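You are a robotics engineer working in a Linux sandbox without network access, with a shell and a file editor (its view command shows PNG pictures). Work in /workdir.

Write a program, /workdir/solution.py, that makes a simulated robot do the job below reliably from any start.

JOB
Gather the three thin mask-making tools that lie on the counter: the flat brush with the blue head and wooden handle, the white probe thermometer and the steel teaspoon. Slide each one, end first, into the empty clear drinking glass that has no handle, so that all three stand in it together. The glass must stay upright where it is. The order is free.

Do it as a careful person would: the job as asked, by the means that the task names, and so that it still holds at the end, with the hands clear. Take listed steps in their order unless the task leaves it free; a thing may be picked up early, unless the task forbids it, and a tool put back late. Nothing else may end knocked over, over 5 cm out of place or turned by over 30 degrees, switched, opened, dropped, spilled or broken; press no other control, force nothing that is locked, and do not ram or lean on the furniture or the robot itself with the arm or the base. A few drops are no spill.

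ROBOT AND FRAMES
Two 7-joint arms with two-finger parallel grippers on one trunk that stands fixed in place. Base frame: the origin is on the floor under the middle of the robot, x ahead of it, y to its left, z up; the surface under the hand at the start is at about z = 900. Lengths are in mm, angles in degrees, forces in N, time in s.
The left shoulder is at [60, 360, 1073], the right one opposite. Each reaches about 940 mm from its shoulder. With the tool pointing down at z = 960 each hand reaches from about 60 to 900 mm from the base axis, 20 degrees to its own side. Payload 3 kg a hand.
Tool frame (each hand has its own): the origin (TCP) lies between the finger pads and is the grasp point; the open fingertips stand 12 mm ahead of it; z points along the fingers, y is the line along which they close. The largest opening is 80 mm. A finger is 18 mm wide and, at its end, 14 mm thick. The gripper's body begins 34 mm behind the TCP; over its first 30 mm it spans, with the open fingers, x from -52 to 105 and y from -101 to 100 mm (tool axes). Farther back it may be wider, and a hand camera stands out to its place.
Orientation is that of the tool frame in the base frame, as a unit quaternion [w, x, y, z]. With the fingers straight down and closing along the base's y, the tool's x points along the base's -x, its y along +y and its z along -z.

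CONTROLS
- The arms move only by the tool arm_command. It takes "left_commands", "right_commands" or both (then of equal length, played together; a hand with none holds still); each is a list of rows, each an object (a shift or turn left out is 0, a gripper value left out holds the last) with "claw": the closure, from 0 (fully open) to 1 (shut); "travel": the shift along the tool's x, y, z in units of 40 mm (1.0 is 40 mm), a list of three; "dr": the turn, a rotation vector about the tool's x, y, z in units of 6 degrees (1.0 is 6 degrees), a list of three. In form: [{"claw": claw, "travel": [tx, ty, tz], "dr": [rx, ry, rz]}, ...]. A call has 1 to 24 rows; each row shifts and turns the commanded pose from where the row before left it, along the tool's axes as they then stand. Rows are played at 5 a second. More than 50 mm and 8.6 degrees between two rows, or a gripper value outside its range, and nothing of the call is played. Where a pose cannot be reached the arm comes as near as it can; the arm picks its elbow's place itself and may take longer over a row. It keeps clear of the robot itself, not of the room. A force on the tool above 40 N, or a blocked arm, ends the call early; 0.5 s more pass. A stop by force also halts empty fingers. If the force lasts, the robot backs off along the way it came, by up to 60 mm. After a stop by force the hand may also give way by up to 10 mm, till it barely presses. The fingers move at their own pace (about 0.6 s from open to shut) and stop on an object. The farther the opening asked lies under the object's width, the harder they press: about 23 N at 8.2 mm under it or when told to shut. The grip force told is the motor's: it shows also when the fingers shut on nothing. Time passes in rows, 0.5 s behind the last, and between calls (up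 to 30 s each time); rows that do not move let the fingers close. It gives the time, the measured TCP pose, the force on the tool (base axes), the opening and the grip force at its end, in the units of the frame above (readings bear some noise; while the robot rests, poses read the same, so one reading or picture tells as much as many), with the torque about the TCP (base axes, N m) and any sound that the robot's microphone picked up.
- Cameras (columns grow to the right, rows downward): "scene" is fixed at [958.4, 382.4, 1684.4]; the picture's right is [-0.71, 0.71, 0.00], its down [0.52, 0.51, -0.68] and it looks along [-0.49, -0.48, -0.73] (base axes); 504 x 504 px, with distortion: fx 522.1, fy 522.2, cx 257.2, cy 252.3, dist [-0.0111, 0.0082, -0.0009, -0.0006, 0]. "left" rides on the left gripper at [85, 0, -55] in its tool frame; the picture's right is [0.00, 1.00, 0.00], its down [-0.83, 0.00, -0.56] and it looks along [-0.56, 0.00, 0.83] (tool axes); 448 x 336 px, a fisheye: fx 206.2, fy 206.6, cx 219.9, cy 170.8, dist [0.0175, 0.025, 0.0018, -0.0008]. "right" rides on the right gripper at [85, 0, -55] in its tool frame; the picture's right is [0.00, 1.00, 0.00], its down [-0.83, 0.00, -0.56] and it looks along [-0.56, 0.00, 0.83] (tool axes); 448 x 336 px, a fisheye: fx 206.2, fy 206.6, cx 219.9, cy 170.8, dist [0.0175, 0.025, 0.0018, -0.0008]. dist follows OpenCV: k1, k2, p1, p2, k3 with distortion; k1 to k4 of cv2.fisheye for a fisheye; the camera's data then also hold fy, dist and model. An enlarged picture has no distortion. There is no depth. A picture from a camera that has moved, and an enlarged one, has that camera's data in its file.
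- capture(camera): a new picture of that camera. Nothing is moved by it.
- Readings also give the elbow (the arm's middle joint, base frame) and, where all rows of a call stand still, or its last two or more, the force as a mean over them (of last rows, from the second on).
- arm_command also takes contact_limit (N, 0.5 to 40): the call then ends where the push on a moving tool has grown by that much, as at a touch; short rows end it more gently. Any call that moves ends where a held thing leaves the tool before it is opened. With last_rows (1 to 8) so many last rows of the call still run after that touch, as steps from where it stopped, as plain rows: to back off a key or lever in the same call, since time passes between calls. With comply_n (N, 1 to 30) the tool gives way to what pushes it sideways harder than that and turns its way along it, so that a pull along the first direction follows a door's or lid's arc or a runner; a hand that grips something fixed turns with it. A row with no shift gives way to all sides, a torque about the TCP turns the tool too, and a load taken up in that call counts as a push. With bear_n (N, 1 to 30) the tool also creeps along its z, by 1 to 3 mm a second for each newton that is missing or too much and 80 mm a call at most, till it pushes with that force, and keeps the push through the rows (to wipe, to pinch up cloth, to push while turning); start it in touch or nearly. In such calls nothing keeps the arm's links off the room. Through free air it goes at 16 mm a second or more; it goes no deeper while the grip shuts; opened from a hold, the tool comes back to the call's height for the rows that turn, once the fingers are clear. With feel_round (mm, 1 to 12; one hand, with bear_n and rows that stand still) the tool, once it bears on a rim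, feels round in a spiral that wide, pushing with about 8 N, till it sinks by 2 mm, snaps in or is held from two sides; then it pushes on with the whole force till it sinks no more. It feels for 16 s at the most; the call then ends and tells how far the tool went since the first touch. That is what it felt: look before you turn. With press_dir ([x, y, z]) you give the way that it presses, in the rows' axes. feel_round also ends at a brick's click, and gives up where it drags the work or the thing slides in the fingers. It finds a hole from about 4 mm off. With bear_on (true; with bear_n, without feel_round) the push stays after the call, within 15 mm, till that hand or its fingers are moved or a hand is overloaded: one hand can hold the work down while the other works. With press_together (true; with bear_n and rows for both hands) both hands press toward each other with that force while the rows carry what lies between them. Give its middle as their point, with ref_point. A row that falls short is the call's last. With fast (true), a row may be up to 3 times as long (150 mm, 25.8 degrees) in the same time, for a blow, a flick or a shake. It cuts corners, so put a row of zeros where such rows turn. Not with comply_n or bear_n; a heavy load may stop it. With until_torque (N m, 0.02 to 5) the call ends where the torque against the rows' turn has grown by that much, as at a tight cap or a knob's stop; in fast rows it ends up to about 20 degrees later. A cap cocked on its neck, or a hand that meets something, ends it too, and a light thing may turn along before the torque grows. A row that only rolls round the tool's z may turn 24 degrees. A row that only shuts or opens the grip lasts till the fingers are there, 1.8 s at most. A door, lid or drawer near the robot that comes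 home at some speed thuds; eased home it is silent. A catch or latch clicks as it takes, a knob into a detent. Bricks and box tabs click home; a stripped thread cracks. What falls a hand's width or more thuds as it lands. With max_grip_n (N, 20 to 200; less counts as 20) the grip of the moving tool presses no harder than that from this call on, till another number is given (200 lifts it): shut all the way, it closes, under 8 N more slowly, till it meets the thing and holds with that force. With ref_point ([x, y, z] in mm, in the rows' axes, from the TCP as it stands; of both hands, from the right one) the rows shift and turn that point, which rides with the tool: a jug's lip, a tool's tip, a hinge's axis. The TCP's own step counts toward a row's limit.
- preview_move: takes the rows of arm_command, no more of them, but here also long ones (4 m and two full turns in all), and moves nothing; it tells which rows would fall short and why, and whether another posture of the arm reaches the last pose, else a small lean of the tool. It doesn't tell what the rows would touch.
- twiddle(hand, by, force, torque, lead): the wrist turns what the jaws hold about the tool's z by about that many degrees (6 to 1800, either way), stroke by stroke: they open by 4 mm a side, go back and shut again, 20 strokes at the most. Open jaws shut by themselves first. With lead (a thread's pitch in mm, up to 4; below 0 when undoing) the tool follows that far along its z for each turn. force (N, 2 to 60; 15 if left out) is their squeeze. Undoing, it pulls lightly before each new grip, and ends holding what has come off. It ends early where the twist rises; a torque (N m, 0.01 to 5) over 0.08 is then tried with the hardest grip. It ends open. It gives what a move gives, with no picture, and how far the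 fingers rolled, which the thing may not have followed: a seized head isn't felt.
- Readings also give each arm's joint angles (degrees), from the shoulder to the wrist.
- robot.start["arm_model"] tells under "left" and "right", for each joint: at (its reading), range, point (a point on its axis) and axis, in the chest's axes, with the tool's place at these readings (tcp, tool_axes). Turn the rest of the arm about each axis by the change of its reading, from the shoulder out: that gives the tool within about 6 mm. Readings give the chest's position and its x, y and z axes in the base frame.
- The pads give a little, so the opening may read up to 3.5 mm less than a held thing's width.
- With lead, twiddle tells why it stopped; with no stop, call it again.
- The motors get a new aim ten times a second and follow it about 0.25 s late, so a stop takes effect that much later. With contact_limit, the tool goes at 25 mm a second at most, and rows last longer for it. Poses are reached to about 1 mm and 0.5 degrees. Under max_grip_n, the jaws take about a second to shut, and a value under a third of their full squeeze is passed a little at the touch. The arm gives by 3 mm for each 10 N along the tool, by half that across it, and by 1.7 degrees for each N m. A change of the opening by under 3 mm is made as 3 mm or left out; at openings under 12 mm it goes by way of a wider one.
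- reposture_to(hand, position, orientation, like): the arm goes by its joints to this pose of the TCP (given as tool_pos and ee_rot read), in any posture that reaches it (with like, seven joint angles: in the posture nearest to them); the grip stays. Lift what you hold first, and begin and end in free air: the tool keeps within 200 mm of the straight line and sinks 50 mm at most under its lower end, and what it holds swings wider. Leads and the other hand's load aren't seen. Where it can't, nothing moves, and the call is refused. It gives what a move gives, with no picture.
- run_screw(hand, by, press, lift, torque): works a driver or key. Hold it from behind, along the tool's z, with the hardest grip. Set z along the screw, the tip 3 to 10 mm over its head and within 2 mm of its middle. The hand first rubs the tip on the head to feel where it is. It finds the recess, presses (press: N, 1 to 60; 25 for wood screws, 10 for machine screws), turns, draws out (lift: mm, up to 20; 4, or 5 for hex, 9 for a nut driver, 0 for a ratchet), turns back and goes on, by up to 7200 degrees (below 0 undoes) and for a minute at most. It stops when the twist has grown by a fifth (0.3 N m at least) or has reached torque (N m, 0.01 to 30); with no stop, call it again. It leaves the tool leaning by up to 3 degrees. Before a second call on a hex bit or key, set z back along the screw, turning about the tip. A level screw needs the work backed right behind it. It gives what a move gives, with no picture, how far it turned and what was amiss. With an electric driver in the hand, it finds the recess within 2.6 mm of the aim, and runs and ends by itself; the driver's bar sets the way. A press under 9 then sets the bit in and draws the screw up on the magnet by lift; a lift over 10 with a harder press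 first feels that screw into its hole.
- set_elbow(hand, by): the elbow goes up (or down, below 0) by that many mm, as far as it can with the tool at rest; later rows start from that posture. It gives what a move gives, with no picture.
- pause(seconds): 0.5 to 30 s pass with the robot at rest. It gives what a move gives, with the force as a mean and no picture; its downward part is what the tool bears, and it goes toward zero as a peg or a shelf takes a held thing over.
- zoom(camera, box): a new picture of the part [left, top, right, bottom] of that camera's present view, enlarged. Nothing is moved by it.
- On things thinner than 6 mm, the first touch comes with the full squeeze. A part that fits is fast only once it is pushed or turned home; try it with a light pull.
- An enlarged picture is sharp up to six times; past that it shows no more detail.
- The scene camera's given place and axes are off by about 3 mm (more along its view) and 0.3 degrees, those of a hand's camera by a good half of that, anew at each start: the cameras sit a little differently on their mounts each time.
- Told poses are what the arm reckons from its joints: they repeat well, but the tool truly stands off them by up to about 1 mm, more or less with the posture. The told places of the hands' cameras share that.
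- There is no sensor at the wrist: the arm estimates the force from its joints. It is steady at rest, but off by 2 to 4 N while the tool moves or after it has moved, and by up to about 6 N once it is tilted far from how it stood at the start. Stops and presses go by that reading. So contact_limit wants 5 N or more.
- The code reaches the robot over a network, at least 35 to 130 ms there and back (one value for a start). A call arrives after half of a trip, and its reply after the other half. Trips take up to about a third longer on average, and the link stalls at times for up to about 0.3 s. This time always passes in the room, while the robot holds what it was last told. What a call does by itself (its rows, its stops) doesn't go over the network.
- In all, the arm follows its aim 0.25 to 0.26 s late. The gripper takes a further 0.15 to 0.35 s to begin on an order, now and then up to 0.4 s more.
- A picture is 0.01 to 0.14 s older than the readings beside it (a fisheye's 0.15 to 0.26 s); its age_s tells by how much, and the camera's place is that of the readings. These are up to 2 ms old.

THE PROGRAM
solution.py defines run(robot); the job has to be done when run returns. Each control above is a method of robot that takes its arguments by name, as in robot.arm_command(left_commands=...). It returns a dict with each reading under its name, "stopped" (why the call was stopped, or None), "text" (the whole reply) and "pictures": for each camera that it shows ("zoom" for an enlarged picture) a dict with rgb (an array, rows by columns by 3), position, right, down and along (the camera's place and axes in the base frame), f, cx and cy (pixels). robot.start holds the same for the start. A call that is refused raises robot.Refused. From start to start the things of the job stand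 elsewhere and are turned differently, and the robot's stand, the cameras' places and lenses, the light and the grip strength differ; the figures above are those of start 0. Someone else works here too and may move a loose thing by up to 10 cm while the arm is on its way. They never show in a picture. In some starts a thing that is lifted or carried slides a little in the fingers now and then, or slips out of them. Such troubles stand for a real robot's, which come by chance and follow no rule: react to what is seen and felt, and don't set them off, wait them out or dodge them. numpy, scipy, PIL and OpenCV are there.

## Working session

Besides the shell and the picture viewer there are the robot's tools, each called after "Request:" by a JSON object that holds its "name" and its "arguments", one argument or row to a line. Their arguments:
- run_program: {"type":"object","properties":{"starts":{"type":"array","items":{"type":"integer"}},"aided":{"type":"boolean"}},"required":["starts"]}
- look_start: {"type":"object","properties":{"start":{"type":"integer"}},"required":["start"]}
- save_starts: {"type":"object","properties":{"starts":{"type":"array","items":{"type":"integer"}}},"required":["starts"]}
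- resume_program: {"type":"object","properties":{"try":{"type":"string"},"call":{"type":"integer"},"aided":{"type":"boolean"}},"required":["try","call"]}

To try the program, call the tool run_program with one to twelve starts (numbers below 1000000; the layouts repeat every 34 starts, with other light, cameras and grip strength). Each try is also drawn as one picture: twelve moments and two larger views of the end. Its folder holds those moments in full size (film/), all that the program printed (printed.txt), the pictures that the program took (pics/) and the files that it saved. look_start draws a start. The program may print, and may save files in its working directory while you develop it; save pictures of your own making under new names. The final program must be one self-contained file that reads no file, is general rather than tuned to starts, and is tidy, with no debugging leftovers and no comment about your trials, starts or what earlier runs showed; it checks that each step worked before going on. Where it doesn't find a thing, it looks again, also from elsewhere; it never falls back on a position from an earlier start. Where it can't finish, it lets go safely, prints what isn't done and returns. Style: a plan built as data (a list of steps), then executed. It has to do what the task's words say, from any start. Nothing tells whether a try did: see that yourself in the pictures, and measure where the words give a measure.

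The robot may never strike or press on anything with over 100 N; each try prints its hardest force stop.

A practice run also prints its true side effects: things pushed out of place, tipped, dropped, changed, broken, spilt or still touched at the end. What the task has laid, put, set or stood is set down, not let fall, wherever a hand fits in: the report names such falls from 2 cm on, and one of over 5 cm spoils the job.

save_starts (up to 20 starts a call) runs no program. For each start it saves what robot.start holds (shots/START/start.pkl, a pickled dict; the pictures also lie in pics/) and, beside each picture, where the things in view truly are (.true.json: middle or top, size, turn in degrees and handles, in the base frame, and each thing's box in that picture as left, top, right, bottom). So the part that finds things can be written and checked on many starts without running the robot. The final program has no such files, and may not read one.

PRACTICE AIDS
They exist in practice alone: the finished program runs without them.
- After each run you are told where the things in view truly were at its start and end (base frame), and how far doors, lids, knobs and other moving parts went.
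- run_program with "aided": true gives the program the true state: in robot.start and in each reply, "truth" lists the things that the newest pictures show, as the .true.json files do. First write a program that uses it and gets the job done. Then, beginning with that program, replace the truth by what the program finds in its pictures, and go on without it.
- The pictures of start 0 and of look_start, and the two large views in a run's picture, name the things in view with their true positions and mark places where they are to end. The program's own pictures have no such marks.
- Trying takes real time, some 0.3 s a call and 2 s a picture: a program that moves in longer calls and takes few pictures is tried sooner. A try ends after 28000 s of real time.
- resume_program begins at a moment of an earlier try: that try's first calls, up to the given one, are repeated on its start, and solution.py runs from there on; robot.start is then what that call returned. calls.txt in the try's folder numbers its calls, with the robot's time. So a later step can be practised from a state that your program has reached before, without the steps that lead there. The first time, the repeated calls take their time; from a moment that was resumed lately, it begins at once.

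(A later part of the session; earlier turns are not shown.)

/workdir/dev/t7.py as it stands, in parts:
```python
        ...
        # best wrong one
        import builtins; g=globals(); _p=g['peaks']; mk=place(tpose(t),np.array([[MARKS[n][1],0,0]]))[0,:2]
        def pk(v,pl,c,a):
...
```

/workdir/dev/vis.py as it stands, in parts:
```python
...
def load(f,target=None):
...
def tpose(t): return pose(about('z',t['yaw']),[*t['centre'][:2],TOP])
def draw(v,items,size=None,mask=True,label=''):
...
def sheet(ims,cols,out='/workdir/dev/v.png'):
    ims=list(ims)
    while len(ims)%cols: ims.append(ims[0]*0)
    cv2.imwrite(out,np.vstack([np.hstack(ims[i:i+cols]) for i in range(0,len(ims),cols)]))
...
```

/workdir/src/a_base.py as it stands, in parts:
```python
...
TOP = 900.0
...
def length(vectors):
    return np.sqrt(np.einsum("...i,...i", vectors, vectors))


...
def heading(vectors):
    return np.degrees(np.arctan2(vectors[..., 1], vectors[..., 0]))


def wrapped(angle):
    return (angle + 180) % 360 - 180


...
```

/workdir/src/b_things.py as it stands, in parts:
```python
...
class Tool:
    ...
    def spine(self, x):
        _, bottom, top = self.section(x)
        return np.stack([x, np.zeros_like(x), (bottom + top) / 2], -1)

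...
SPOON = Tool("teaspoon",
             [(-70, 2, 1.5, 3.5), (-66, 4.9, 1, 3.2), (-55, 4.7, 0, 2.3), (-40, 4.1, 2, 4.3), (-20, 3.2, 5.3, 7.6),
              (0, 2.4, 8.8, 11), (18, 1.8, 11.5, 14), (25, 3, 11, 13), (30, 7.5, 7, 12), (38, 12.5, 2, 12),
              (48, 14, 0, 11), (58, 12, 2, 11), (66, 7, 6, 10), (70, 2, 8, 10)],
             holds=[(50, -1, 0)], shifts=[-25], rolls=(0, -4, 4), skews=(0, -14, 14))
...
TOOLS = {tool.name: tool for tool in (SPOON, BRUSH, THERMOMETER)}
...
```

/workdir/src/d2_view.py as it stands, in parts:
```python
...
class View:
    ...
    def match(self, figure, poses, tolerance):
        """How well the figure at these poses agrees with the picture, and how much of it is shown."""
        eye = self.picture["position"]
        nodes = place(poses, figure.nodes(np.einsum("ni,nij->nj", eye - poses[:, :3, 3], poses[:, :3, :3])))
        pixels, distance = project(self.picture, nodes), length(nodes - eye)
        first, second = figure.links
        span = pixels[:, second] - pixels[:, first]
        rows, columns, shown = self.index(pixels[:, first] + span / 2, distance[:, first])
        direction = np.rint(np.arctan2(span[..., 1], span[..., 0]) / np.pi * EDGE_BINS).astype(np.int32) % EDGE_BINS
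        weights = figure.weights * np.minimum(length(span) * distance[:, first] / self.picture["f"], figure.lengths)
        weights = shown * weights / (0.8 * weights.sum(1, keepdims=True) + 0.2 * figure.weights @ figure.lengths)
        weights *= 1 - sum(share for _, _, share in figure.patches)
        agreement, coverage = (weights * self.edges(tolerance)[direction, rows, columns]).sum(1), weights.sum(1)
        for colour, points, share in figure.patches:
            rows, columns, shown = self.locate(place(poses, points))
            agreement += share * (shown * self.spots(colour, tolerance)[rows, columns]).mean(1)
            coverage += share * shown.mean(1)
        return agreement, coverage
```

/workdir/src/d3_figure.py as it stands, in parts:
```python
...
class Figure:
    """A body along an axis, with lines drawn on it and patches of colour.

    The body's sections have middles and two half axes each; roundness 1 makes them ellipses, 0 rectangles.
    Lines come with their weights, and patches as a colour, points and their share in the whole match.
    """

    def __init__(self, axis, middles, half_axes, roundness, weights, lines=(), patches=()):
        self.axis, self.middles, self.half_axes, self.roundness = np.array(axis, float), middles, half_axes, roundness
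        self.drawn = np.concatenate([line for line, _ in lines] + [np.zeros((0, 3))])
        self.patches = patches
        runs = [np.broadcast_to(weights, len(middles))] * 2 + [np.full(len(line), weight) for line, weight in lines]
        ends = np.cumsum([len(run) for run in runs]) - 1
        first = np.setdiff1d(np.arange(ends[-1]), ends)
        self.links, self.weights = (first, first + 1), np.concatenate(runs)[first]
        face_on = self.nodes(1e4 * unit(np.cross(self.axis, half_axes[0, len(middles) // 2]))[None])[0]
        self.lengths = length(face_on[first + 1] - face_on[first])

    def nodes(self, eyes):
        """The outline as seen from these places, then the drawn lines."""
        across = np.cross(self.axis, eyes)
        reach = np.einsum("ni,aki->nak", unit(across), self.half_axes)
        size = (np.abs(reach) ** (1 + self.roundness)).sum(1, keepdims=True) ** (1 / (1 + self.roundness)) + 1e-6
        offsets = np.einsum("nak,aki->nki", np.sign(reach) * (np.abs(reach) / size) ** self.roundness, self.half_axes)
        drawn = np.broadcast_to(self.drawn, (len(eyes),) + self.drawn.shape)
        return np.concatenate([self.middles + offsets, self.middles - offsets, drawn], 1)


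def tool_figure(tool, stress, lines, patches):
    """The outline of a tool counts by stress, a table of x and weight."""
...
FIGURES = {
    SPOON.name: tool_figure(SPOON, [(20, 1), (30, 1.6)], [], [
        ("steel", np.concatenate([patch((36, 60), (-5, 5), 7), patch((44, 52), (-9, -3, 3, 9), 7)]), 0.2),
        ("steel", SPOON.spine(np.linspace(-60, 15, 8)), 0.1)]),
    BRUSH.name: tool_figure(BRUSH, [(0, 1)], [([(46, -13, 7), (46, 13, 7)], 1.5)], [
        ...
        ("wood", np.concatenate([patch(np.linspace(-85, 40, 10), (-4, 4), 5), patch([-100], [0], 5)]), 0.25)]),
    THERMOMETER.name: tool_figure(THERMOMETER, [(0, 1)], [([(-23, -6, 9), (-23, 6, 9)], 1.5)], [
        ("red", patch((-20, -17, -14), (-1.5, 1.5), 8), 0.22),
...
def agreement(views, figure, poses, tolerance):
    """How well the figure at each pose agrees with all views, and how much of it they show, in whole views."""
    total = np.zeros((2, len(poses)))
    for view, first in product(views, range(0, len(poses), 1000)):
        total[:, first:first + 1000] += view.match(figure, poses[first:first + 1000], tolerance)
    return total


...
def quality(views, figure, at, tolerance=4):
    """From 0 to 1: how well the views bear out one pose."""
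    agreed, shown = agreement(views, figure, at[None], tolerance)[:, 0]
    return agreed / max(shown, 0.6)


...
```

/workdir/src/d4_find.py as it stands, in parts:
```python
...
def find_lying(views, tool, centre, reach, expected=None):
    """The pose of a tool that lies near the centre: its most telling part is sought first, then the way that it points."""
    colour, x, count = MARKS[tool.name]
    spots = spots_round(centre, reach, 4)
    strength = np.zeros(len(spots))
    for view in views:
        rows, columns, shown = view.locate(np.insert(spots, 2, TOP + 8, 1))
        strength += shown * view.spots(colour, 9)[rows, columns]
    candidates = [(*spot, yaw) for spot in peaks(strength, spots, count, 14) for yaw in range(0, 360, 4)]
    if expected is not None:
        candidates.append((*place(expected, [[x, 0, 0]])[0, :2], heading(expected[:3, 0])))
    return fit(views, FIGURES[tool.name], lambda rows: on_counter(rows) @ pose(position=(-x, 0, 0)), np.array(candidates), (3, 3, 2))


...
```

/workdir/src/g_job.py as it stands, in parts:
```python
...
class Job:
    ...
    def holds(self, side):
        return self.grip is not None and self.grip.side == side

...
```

View /workdir/dev/v.png

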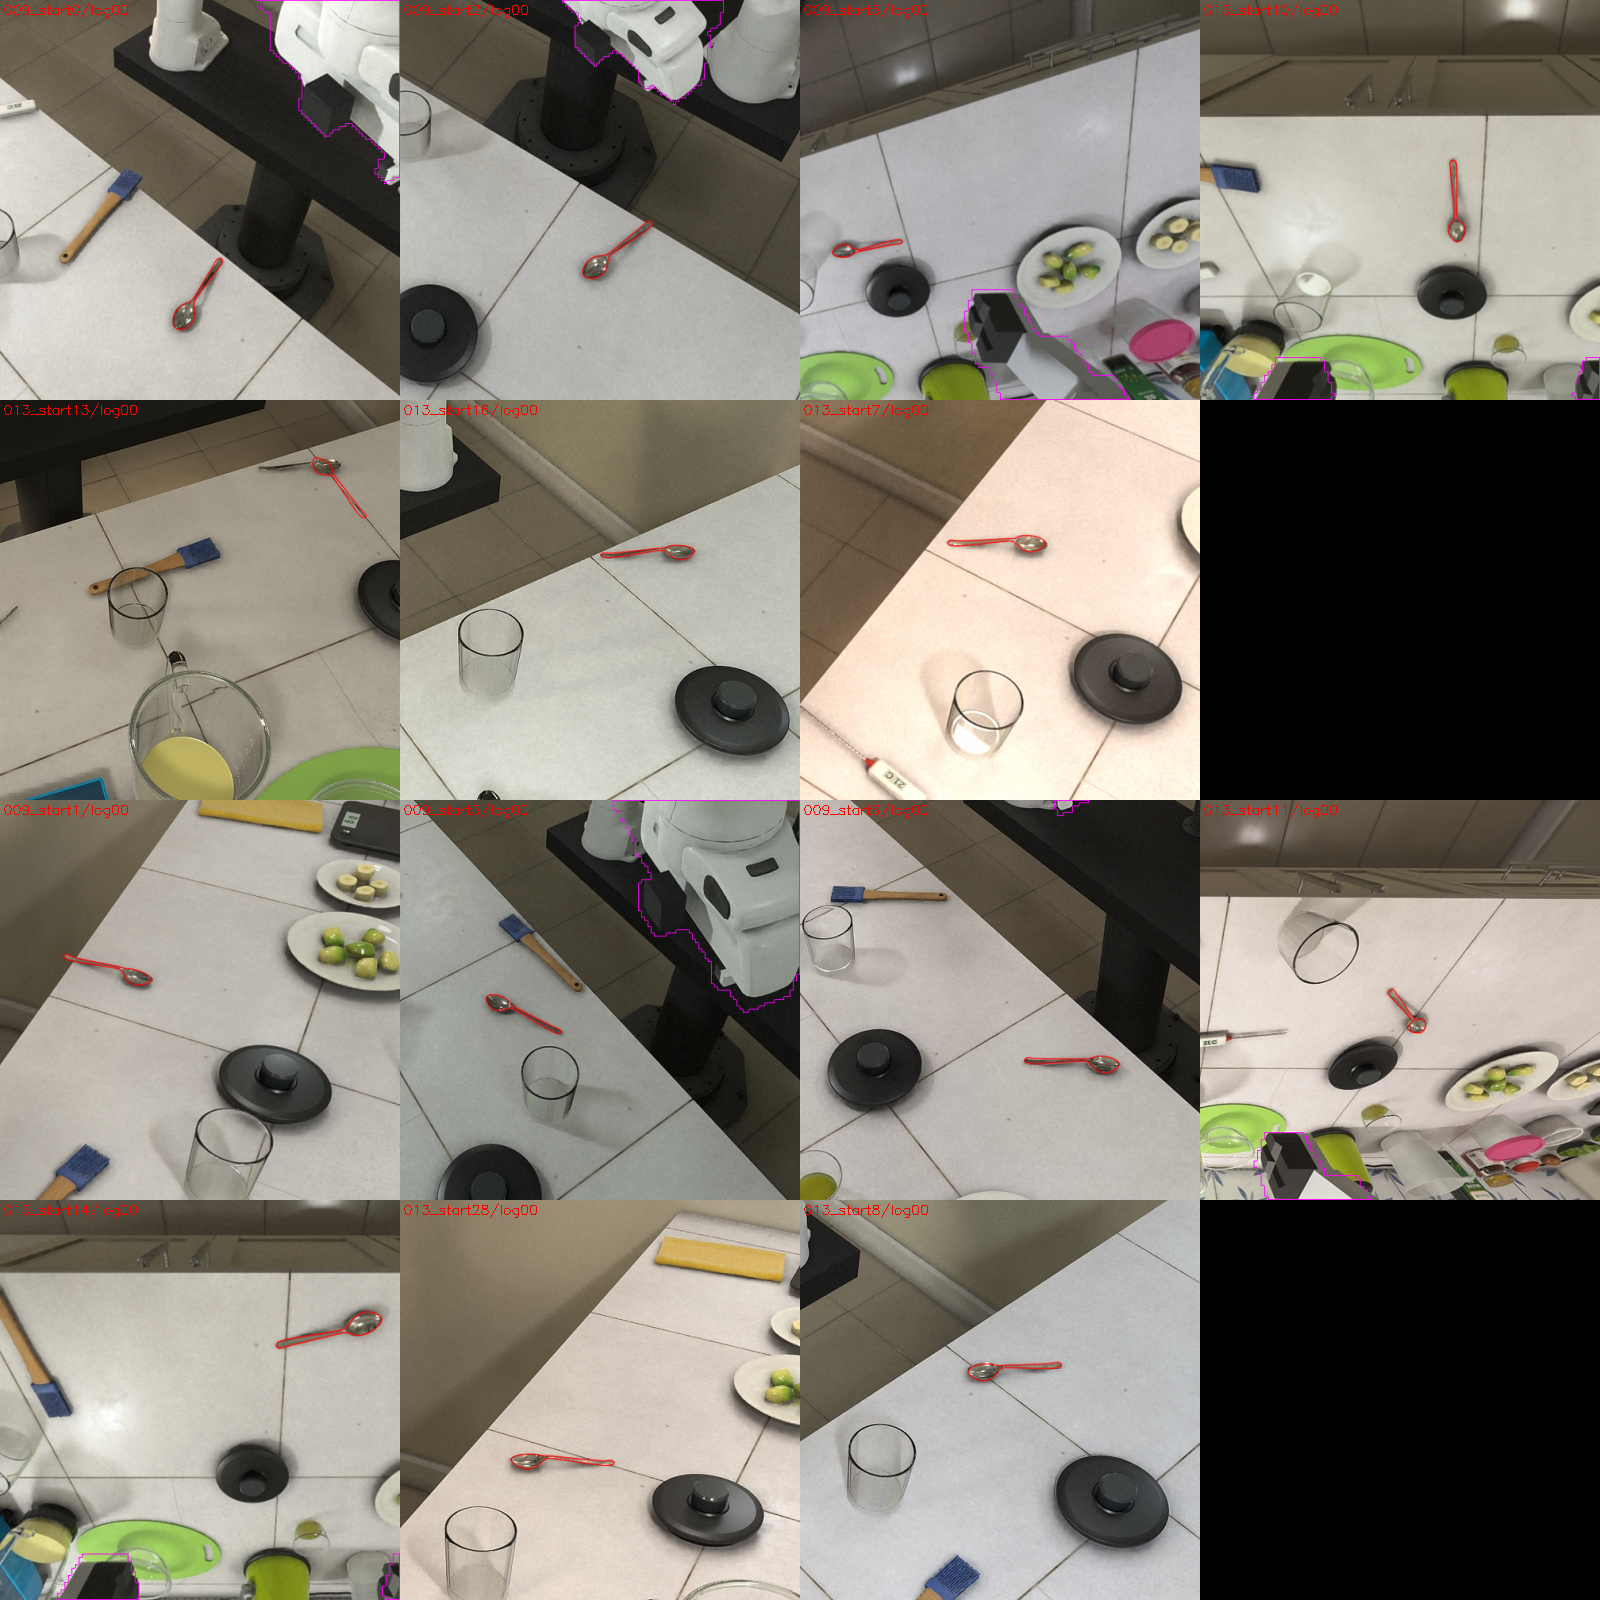

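```bash
cd /workdir; python3 - <<'E'
p='/workdir/src/d3_figure.py'; s=open(p).read()
s=s.replace('''    SPOON.name: tool_figure(SPOON, [(20, 1), (30, 1.6)], [], [''','''    SPOON.name: tool_figure(SPOON, [(-65, 1.5), (-30, 1), (20, 1), (30, 1.3)], [([(-105, 0, 2), (-77, 0, 2)], -3)], [''')
s=s.replace('''        ("steel", SPOON.spine(np.linspace(-60, 15, 8)), 0.1)]),''','''        ("steel", np.concatenate([SPOON.spine(np.linspace(-64, -10, 6)) + [0, y, 0] for y in (-2.5, 2.5)]), 0.15)]),''')
s=s.replace("[([(-23, -6, 9), (-23, 6, 9)], 1.5)]","[([(-23, -6, 9), (-23, 6, 9)], 1.5), ([(105, 0, 7), (133, 0, 7)], -2)]")
s=s.replace("Lines come with their weights, and","Lines come with their weights (below 0 where no edge should run), and")
open(p,'w').write(s)
p='/workdir/src/d2_view.py'; s=open(p).read()
s=s.replace('''        weights = shown * weights / (0.8 * weights.sum(1, keepdims=True) + 0.2 * figure.weights @ figure.lengths)
''','''        whole = 0.8 * weights.clip(0).sum(1, keepdims=True) + 0.2 * figure.weights.clip(0) @ figure.lengths
        weights = shown * weights / whole
''').replace("[direction, rows, columns]).sum(1), weights.sum(1)","[direction, rows, columns]).sum(1), weights.clip(0).sum(1)")
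open(p,'w').write(s)
p='/workdir/src/d4_find.py'; s=open(p).read()
s=s.replace("np.array(candidates), (3, 3, 2))","np.array(candidates), (4, 4, 3), keep=6)")
open(p,'w').write(s)
p='/workdir/dev/t7.py'; s=open(p).read()
s=s.replace("g=globals();","import vis; g=vars(vis);"); open(p,'w').write(s)
E
cd dev; export OMP_NUM_THREADS=1 OPENBLAS_NUM_THREADS=1; python3 t7.py 0 > o1.txt 2>&1 & python3 t7.py 1 > o2.txt 2>&1; wait; cat o1.txt o2.txt; python3 -c "
import cv2,numpy as np
cv2.imwrite('v.png',np.vstack([cv2.imread('v0.png'),cv2.imread('v1.png')]))"
```

```text
009_start0/log00 glass 4 err 6 1 2 | teasp 4 0 q0.36 s1.25 X q0.34 s0.58 | flat  4 0 q0.63 s2.84 X q0.19 s0.05 | probe 2 0 q0.48 s1.75 X q0.10 s-0.12
009_start2/log00 glass 1 err 3 2 2 | teasp 1 -0 q0.42 s1.08 X q0.37 s0.67 | flat  3 -0 q0.67 s3.26 X q0.14 s-0.01 | probe 4 -0 q0.44 s1.63 X q0.14 s-0.04
009_start5/log00 glass 4 err 3 0 0 | teasp 3 0 q0.45 s1.91 X q0.33 s0.72 | flat  3 0 q0.60 s2.77 X q0.16 s0.01 | probe 2 2 q0.35 s0.79 X q0.07 s-0.17
013_start10/log00 glass 1 err 6 3 3 | teasp 2 -1 q0.42 s1.34 X q0.32 s0.66 | flat  2 -0 q0.69 s2.86 X q0.16 s0.04 | probe 1 -1 q0.38 s0.97 X q0.16 s0.01
013_start13/log00 glass 1 err 4 1 1 | teasp 2 -1 q0.39 s1.18 X q0.21 s0.41 | flat  1 0 q0.63 s3.22 X q0.15 s-0.01 | probe 3 -1 q0.47 s1.31 X q0.27 s0.11
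013_start16/log00 glass 3 err 6 3 4 | teasp 2 0 q0.41 s1.20 X q0.26 s0.52 | flat  3 0 q0.66 s2.35 X q0.16 s0.02 | probe 2 0 q0.49 s1.77 X q0.22 s0.07
013_start7/log00 glass 4 err 1 2 3 | teasp 6 3 q0.37 s0.88 X q0.30 s0.51 | flat  3 -1 q0.64 s2.31 X q0.11 s-0.10 | probe 5 -0 q0.44 s2.01 X q0.16 s0.01
009_start1/log00 glass 3 err 10 1 0 | teasp 2 2 q0.43 s1.56 X q0.27 s0.60 | flat  2 -0 q0.64 s3.22 X q0.13 s-0.03 | probe 4 -1 q0.39 s1.44 X q0.08 s-0.10
009_start3/log00 glass 1 err 5 3 2 | teasp 3 -0 q0.52 s2.20 X q0.33 s0.53 | flat  2 0 q0.64 s1.99 X q0.18 s0.03 | probe 2 0 q0.43 s1.37 X q0.16 s0.04
009_start6/log00 glass 2 err 15 3 3 | teasp 4 0 q0.38 s0.85 X q0.30 s0.48 | flat  2 -1 q0.68 s3.54 X q0.18 s0.03 | probe 1 2 q0.37 s1.11 X q0.16 s0.02
013_start11/log00 glass 2 err 6 1 1 | teasp 2 0 q0.39 s1.10 X q0.21 s0.37 | flat  2 1 q0.62 s2.43 X q0.13 s-0.04 | probe 1 1 q0.44 s1.89 X q0.16 s0.02
013_start14/log00 glass 4 err 6 2 2 | teasp 3 -1 q0.40 s1.23 X q0.25 s0.48 | flat  3 -1 q0.65 s3.25 X q0.12 s-0.10 | probe 4 -0 q0.40 s1.02 X q0.11 s-0.05
013_start28/log00 glass 1 err 5 3 3 | teasp 1 -1 q0.47 s1.73 X q0.31 s0.74 | flat  2 0 q0.61 s2.55 X q0.13 s-0.05 | probe 2 0 q0.42 s1.47 X q0.18 s0.03
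013_start8/log00 glass 4 err 14 3 2 | teasp 3 1 q0.43 s1.39 X q0.22 s0.36 | flat  5 1 q0.67 s3.03 X q0.13 s-0.05 | probe 6 0 q0.47 s1.60 X q0.08 s-0.05
```

View /workdir/dev/v.png

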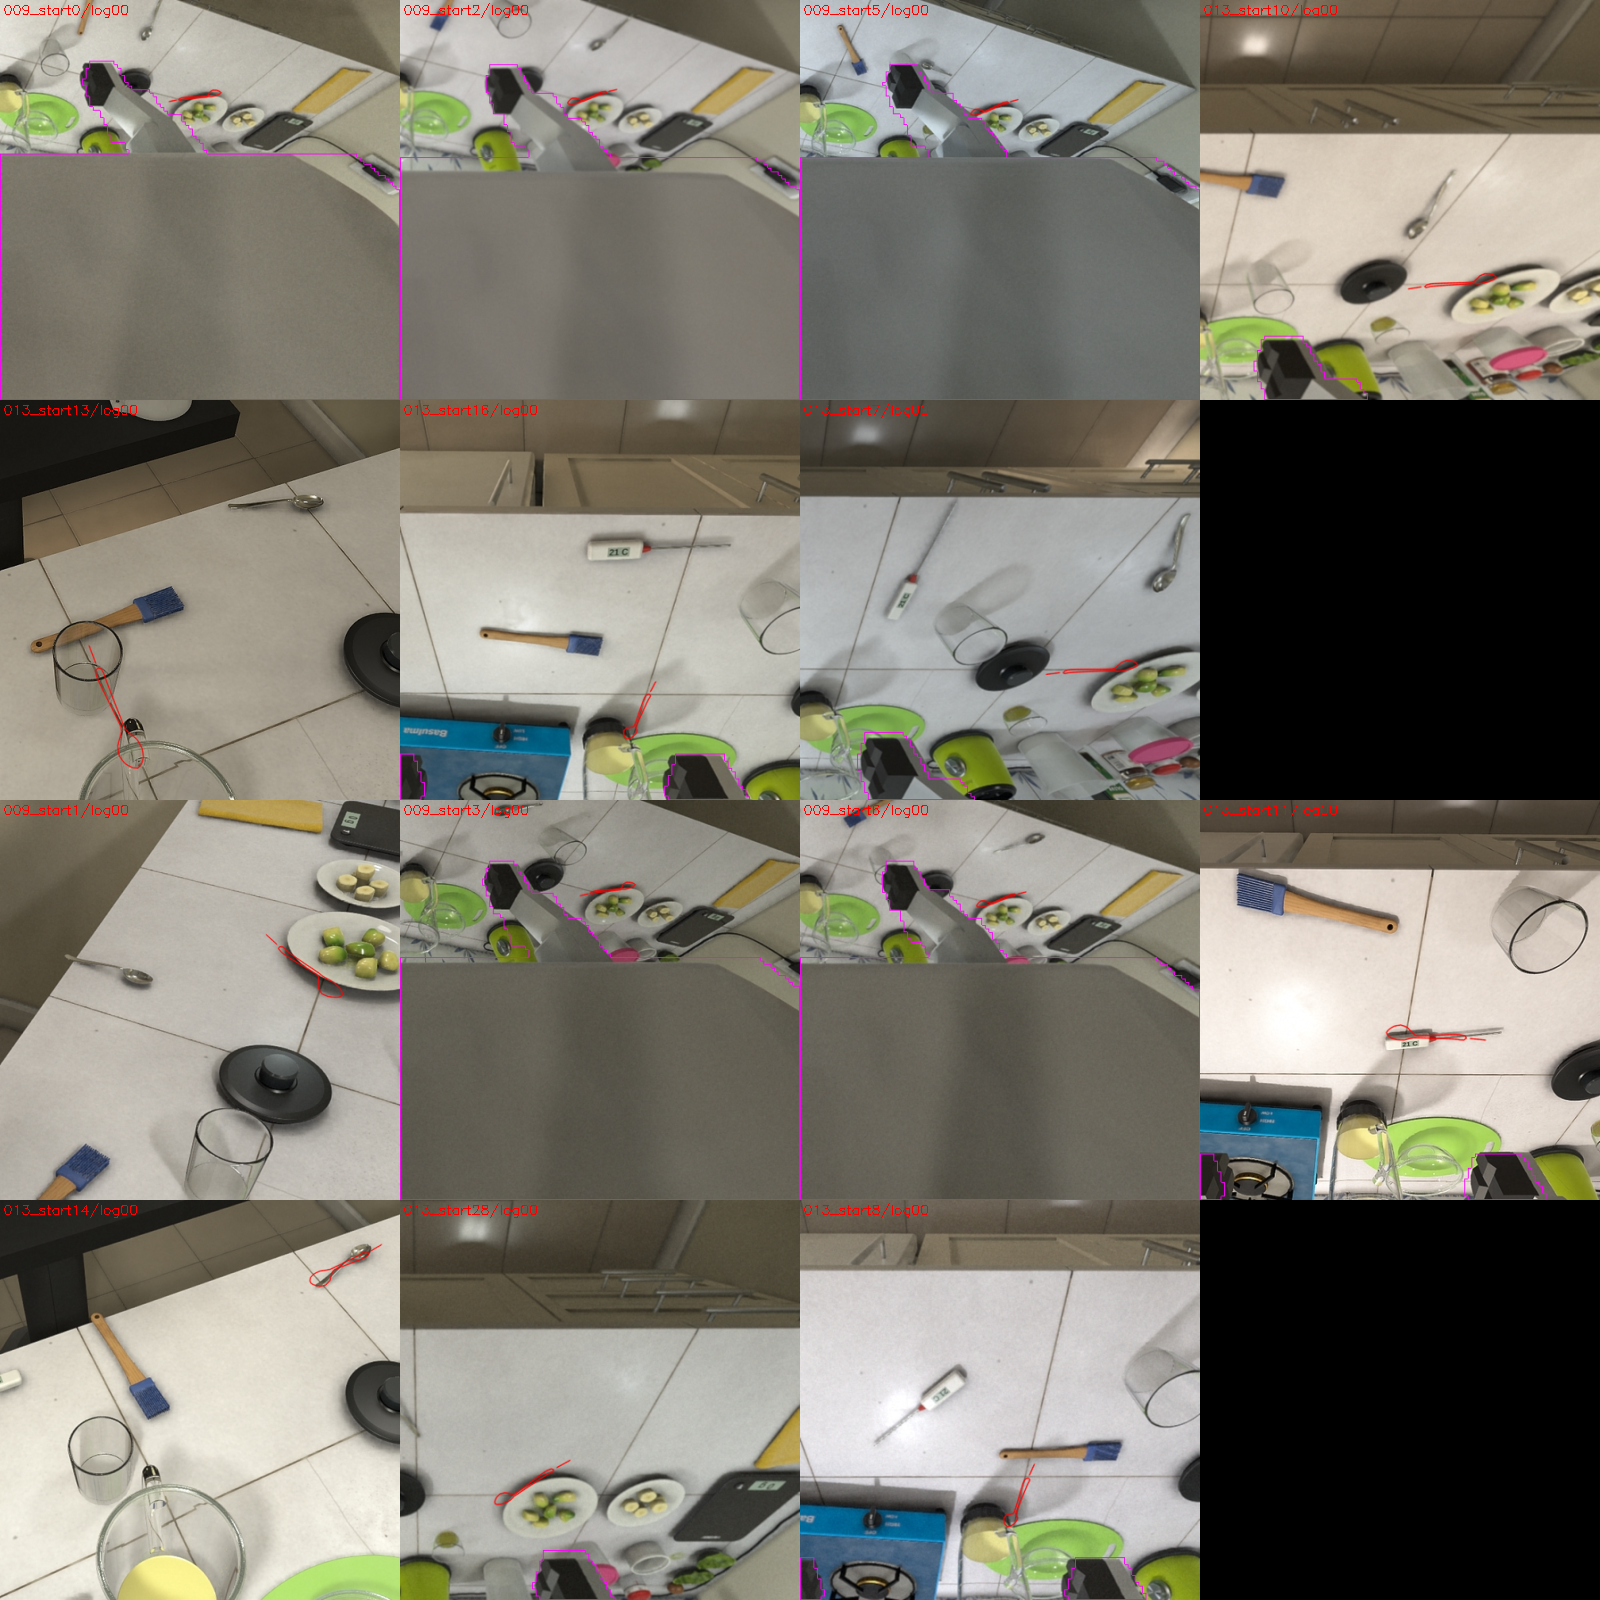

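```bash
cd /workdir/dev; cat > t8.py <<'E'
from vis import *
np.set_printoptions(precision=1,suppress=True,linewidth=200)
R={}
for f in sorted(glob.glob('/workdir/runs/013_start*/log*_hover.pkl')+glob.glob('/workdir/runs/009_start*/log*_hover.pkl'))[int(sys.argv[1])::2]:
    d=load(f); V=d['V']; n=d['tool']; t=d['truth'][n]; old=d['world']['lying'][n]; t0=time.time()
    P=find_lying(V,TOOLS[n],old[:2,3],(190,190),old); Tp=tpose(t); x=TOOLS[n].holds[0][0]
    e=(np.linalg.inv(Tp)@P@[x,0,0,1])[:2]-[x,0]; h=V[0].picture['position'][2]-TOP
    print(f[14:-10],n[:5],f'h{h:.0f} mv{length(Tp[:3,3]-old[:3,3]):.0f}',e,f"{wrapped(heading(P[:3,0])-t['yaw']):.1f} q4 {quality(V,FIGURES[n],P):.2f} q2 {quality(V,FIGURES[n],P,2):.2f} cov {agreement(V,FIGURES[n],P[None],4)[1,0]:.2f} t{time.time()-t0:.1f}")
E
export OMP_NUM_THREADS=1 OPENBLAS_NUM_THREADS=1; python3 t8.py 0 > o1.txt 2>&1 & python3 t8.py 1 > o2.txt 2>&1; wait; sort -k2,2 -k1,1 o1.txt o2.txt
```

```text
009_start0/log09 flat  h162 mv0 [-2.2 -0.5] 0.1 q4 0.75 q2 0.73 cov 1.00 t0.3
009_start1/log06 flat  h123 mv0 [-3.7  1.7] -1.0 q4 0.71 q2 0.70 cov 0.96 t0.3
009_start2/log09 flat  h162 mv0 [-2.9 -0.9] 0.5 q4 0.75 q2 0.73 cov 1.00 t0.4
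009_start3/log06 flat  h167 mv0 [-3.7  0.4] 0.6 q4 0.69 q2 0.67 cov 1.00 t0.3
009_start5/log07 flat  h104 mv0 [-1.7  0.7] -0.1 q4 0.67 q2 0.60 cov 0.94 t0.4
009_start6/log06 flat  h162 mv0 [ 0.5 -0.8] 0.2 q4 0.72 q2 0.67 cov 1.00 t0.3
013_start10/log07 flat  h163 mv0 [-0.6 -0.5] 0.8 q4 0.71 q2 0.68 cov 1.00 t0.4
013_start10/log08 flat  h96 mv0 [-0.4 -0.2] 0.3 q4 0.68 q2 0.66 cov 0.91 t0.4
013_start11/log07 flat  h123 mv0 [-1.  -1.7] 0.3 q4 0.72 q2 0.73 cov 0.96 t0.3
013_start11/log08 flat  h54 mv0 [ 0.8 -2.2] 0.4 q4 0.61 q2 0.58 cov 0.93 t0.3
013_start13/log10 flat  h103 mv0 [-4.5  1.9] 0.4 q4 0.62 q2 0.58 cov 0.94 t0.3
013_start13/log11 flat  h38 mv0 [-7.9  1.2] 0.2 q4 0.33 q2 0.29 cov 0.90 t0.3
013_start14/log15 flat  h152 mv0 [ 0.3 -2.7] -0.5 q4 0.74 q2 0.72 cov 0.96 t0.5
013_start14/log16 flat  h85 mv0 [-0.9 -2.8] -0.6 q4 0.71 q2 0.68 cov 0.84 t0.4
013_start16/log07 flat  h152 mv0 [-0.6 -0.3] -0.5 q4 0.74 q2 0.70 cov 0.94 t0.6
013_start16/log08 flat  h83 mv0 [-1.4 -0.2] -0.8 q4 0.67 q2 0.64 cov 0.83 t0.4
013_start28/log07 flat  h162 mv0 [-2.3 -1.4] -0.6 q4 0.73 q2 0.69 cov 0.87 t0.5
013_start28/log08 flat  h96 mv0 [-2.1 -1.1] -0.5 q4 0.72 q2 0.69 cov 0.69 t0.4
013_start7/log07 flat  h153 mv0 [-0.1  0.8] -0.5 q4 0.76 q2 0.75 cov 0.94 t0.5
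013_start7/log08 flat  h84 mv0 [0.7 0.9] -0.3 q4 0.70 q2 0.71 cov 0.84 t0.4
013_start8/log13 flat  h169 mv0 [-0.2 -2. ] 0.8 q4 0.73 q2 0.68 cov 1.00 t0.3
013_start8/log14 flat  h109 mv0 [ 0.4 -1.3] 0.8 q4 0.70 q2 0.66 cov 1.00 t0.6
009_start0/log13 probe h153 mv0 [-1.3  1.3] 0.1 q4 0.74 q2 0.70 cov 0.95 t0.3
009_start1/log10 probe h159 mv0 [-0.1  1.8] -0.6 q4 0.72 q2 0.65 cov 0.93 t0.3
009_start2/log13 probe h161 mv0 [1.  1.1] -0.9 q4 0.65 q2 0.58 cov 1.00 t0.3
009_start3/log10 probe h167 mv0 [ 2.4 -0.8] 0.5 q4 0.71 q2 0.62 cov 1.00 t0.3
009_start5/log11 probe h142 mv0 [ 0.3 -2.2] 0.1 q4 0.61 q2 0.58 cov 0.85 t0.3
013_start10/log12 probe h127 mv0 [ 4.  -0.1] -0.5 q4 0.56 q2 0.52 cov 0.93 t0.3
013_start10/log13 probe h60 mv0 [-4.3 -1.3] -0.2 q4 0.36 q2 0.28 cov 0.89 t0.3
013_start11/log12 probe h139 mv0 [-1.  -3.2] 0.2 q4 0.67 q2 0.62 cov 0.96 t0.3
013_start11/log13 probe h68 mv0 [-2.3 -2.9] -0.1 q4 0.60 q2 0.57 cov 0.83 t0.4
013_start13/log15 probe h162 mv0 [-0.2  0.3] -0.4 q4 0.66 q2 0.59 cov 1.00 t0.4
013_start13/log16 probe h96 mv0 [-2.2 -0.2] 0.0 q4 0.65 q2 0.59 cov 0.91 t0.6
013_start14/log20 probe h162 mv0 [1.3 2.5] -0.5 q4 0.67 q2 0.61 cov 1.00 t0.5
013_start14/log21 probe h97 mv0 [1.6 2.2] -0.4 q4 0.68 q2 0.63 cov 0.90 t0.3
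013_start16/log12 probe h167 mv0 [0.9 0.4] -0.4 q4 0.70 q2 0.63 cov 1.00 t0.5
013_start16/log13 probe h106 mv0 [1.2 0.7] -0.4 q4 0.68 q2 0.64 cov 0.99 t0.3
013_start28/log13 probe h169 mv0 [ 0.9 -1.8] -0.2 q4 0.69 q2 0.64 cov 1.00 t0.5
013_start28/log14 probe h108 mv0 [ 1.1 -1.2] -0.2 q4 0.65 q2 0.57 cov 0.93 t0.4
013_start7/log14 probe h137 mv0 [-3.  -0.2] -0.4 q4 0.64 q2 0.53 cov 0.98 t0.5
013_start7/log15 probe h67 mv0 [-2.6 -0. ] -0.4 q4 0.48 q2 0.45 cov 0.90 t0.3
013_start7/log18 probe h136 mv0 [-0.7 -0.4] 0.2 q4 0.64 q2 0.59 cov 0.98 t0.5
013_start7/log19 probe h122 mv0 [3.1 1.6] 0.5 q4 0.54 q2 0.49 cov 0.93 t0.3
013_start7/log20 probe h53 mv0 [-2.1  2.2] -0.2 q4 0.35 q2 0.29 cov 0.87 t0.5
013_start8/log18 probe h103 mv58 [  -2.2 -319.7] 48.8 q4 0.36 q2 0.35 cov 0.38 t0.3
013_start8/log19 probe h166 mv0 [-0.6  2.5] 0.2 q4 0.75 q2 0.70 cov 1.00 t0.5
013_start8/log20 probe h106 mv0 [-0.2  1.5] 0.0 q4 0.73 q2 0.66 cov 0.93 t0.4
013_start8/log23 probe h167 mv0 [-0.4  3.4] 0.1 q4 0.74 q2 0.70 cov 1.00 t0.5
013_start8/log24 probe h106 mv0 [0.2 1. ] -0.1 q4 0.71 q2 0.66 cov 0.93 t0.4
009_start0/log02 teasp h137 mv0 [ 1.4 -0.5] -1.3 q4 0.53 q2 0.45 cov 0.99 t0.4
009_start0/log05 teasp h139 mv0 [1.3 1.2] -1.3 q4 0.50 q2 0.43 cov 0.99 t0.4
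009_start1/log02 teasp h138 mv0 [ 0.4 -2.9] 0.1 q4 0.53 q2 0.45 cov 0.99 t0.3
009_start2/log02 teasp h137 mv0 [ 5.2 -1.2] 0.0 q4 0.51 q2 0.43 cov 0.99 t0.3
009_start2/log05 teasp h138 mv0 [2. 3.] 1.9 q4 0.50 q2 0.43 cov 0.99 t0.3
009_start3/log02 teasp h139 mv0 [1.8 1.6] 0.8 q4 0.50 q2 0.41 cov 0.99 t0.3
009_start5/log02 teasp h120 mv70 [12.   2.2] 1.3 q4 0.51 q2 0.46 cov 0.62 t0.3
009_start5/log03 teasp h162 mv7 [0.9 0. ] 0.1 q4 0.52 q2 0.44 cov 1.00 t0.3
009_start6/log02 teasp h123 mv0 [-1.1  0.8] 1.1 q4 0.50 q2 0.42 cov 0.93 t0.3
013_start10/log02 teasp h138 mv0 [-0.1  1.5] 0.3 q4 0.53 q2 0.45 cov 0.99 t0.4
013_start10/log03 teasp h68 mv0 [-5.7  1.4] 0.8 q4 0.39 q2 0.35 cov 0.86 t0.4
013_start11/log02 teasp h142 mv0 [-2.8  7.7] 5.4 q4 0.48 q2 0.41 cov 0.99 t0.3
013_start11/log03 teasp h71 mv0 [ 4.9 -3.3] -0.8 q4 0.44 q2 0.40 cov 0.95 t0.3
013_start13/log02 teasp h138 mv0 [ 1.6 -2.3] -0.9 q4 0.52 q2 0.44 cov 0.99 t0.3
013_start13/log03 teasp h67 mv59 [42.5 17.8] -66.1 q4 0.37 q2 0.29 cov 0.85 t0.3
013_start13/log04 teasp h137 mv0 [ 0.2 -2. ] -1.9 q4 0.47 q2 0.44 cov 1.00 t0.3
013_start13/log05 teasp h138 mv0 [-0.3 -2.4] -1.8 q4 0.53 q2 0.47 cov 0.99 t0.3
013_start13/log06 teasp h67 mv0 [ 7.6 -1.5] -1.3 q4 0.49 q2 0.44 cov 0.93 t0.3
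013_start14/log02 teasp h152 mv0 [ 1.3 -1.2] -0.1 q4 0.58 q2 0.52 cov 1.00 t0.3
013_start14/log03 teasp h82 mv75 [9.3 1.5] 4.4 q4 0.40 q2 0.35 cov 0.54 t0.5
013_start14/log04 teasp h153 mv0 [12.6  2.8] 1.2 q4 0.45 q2 0.35 cov 0.74 t0.3
013_start14/log05 teasp h122 mv0 [-2.4 -1. ] -0.3 q4 0.54 q2 0.47 cov 0.93 t0.5
013_start14/log06 teasp h53 mv0 [-114.9 -140.2] 37.8 q4 0.45 q2 0.41 cov 0.79 t0.3
013_start14/log10 teasp h138 mv0 [ 1.  -1.8] -0.2 q4 0.54 q2 0.47 cov 0.99 t0.5
013_start14/log11 teasp h67 mv0 [ 2.4 -0.5] 0.4 q4 0.50 q2 0.47 cov 0.89 t0.3
013_start16/log02 teasp h138 mv0 [ 1.6 -0.3] -1.1 q4 0.48 q2 0.41 cov 0.99 t0.5
013_start16/log03 teasp h68 mv0 [7.  1.4] 0.4 q4 0.43 q2 0.39 cov 0.95 t0.3
013_start28/log02 teasp h122 mv0 [3.4 1.8] 1.7 q4 0.54 q2 0.50 cov 0.94 t0.4
013_start28/log03 teasp h53 mv0 [-4.6  1. ] 0.8 q4 0.31 q2 0.27 cov 0.87 t0.3
013_start7/log02 teasp h138 mv0 [-0.4 -1.3] -1.6 q4 0.52 q2 0.45 cov 0.99 t0.5
013_start7/log03 teasp h67 mv0 [-2.8 -0. ] -0.1 q4 0.41 q2 0.37 cov 0.86 t0.3
013_start8/log02 teasp h124 mv0 [-3.2  3.8] 0.6 q4 0.45 q2 0.39 cov 0.93 t0.3
013_start8/log03 teasp h54 mv0 [-88.3 166.3] -37.5 q4 0.42 q2 0.35 cov 0.89 t0.5
013_start8/log07 teasp h123 mv0 [ 3.2 -1.8] -3.2 q4 0.52 q2 0.44 cov 0.94 t0.3
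013_start8/log08 teasp h54 mv0 [-174.5    9.7] -1.0 q4 0.42 q2 0.37 cov 0.74 t0.5
```

```bash
cd /workdir/dev; cat > t9.py <<'E'
from vis import *
ims=[]
for f in '013_start11/log02 013_start11/log03 013_start13/log06 013_start14/log04 009_start2/log02 013_start8/log07 013_start8/log08 013_start28/log03 013_start10/log03 013_start16/log03 013_start13/log11 013_start7/log20'.split():
    d=load(f'/workdir/runs/{f}_hover.pkl'); V=d['V']; n=d['tool']; t=d['truth'][n]; old=d['world']['lying'][n]
    P=find_lying(V,TOOLS[n],old[:2,3],(190,190),old)
    ims.append(draw(V[0],[(FIGURES[n],tpose(t),(0,255,0)),(FIGURES[n],P,(0,0,255))],500,label=f,mask=False))
sheet(ims,4)
E
python3 t9.py
```

```text
(no output)
```

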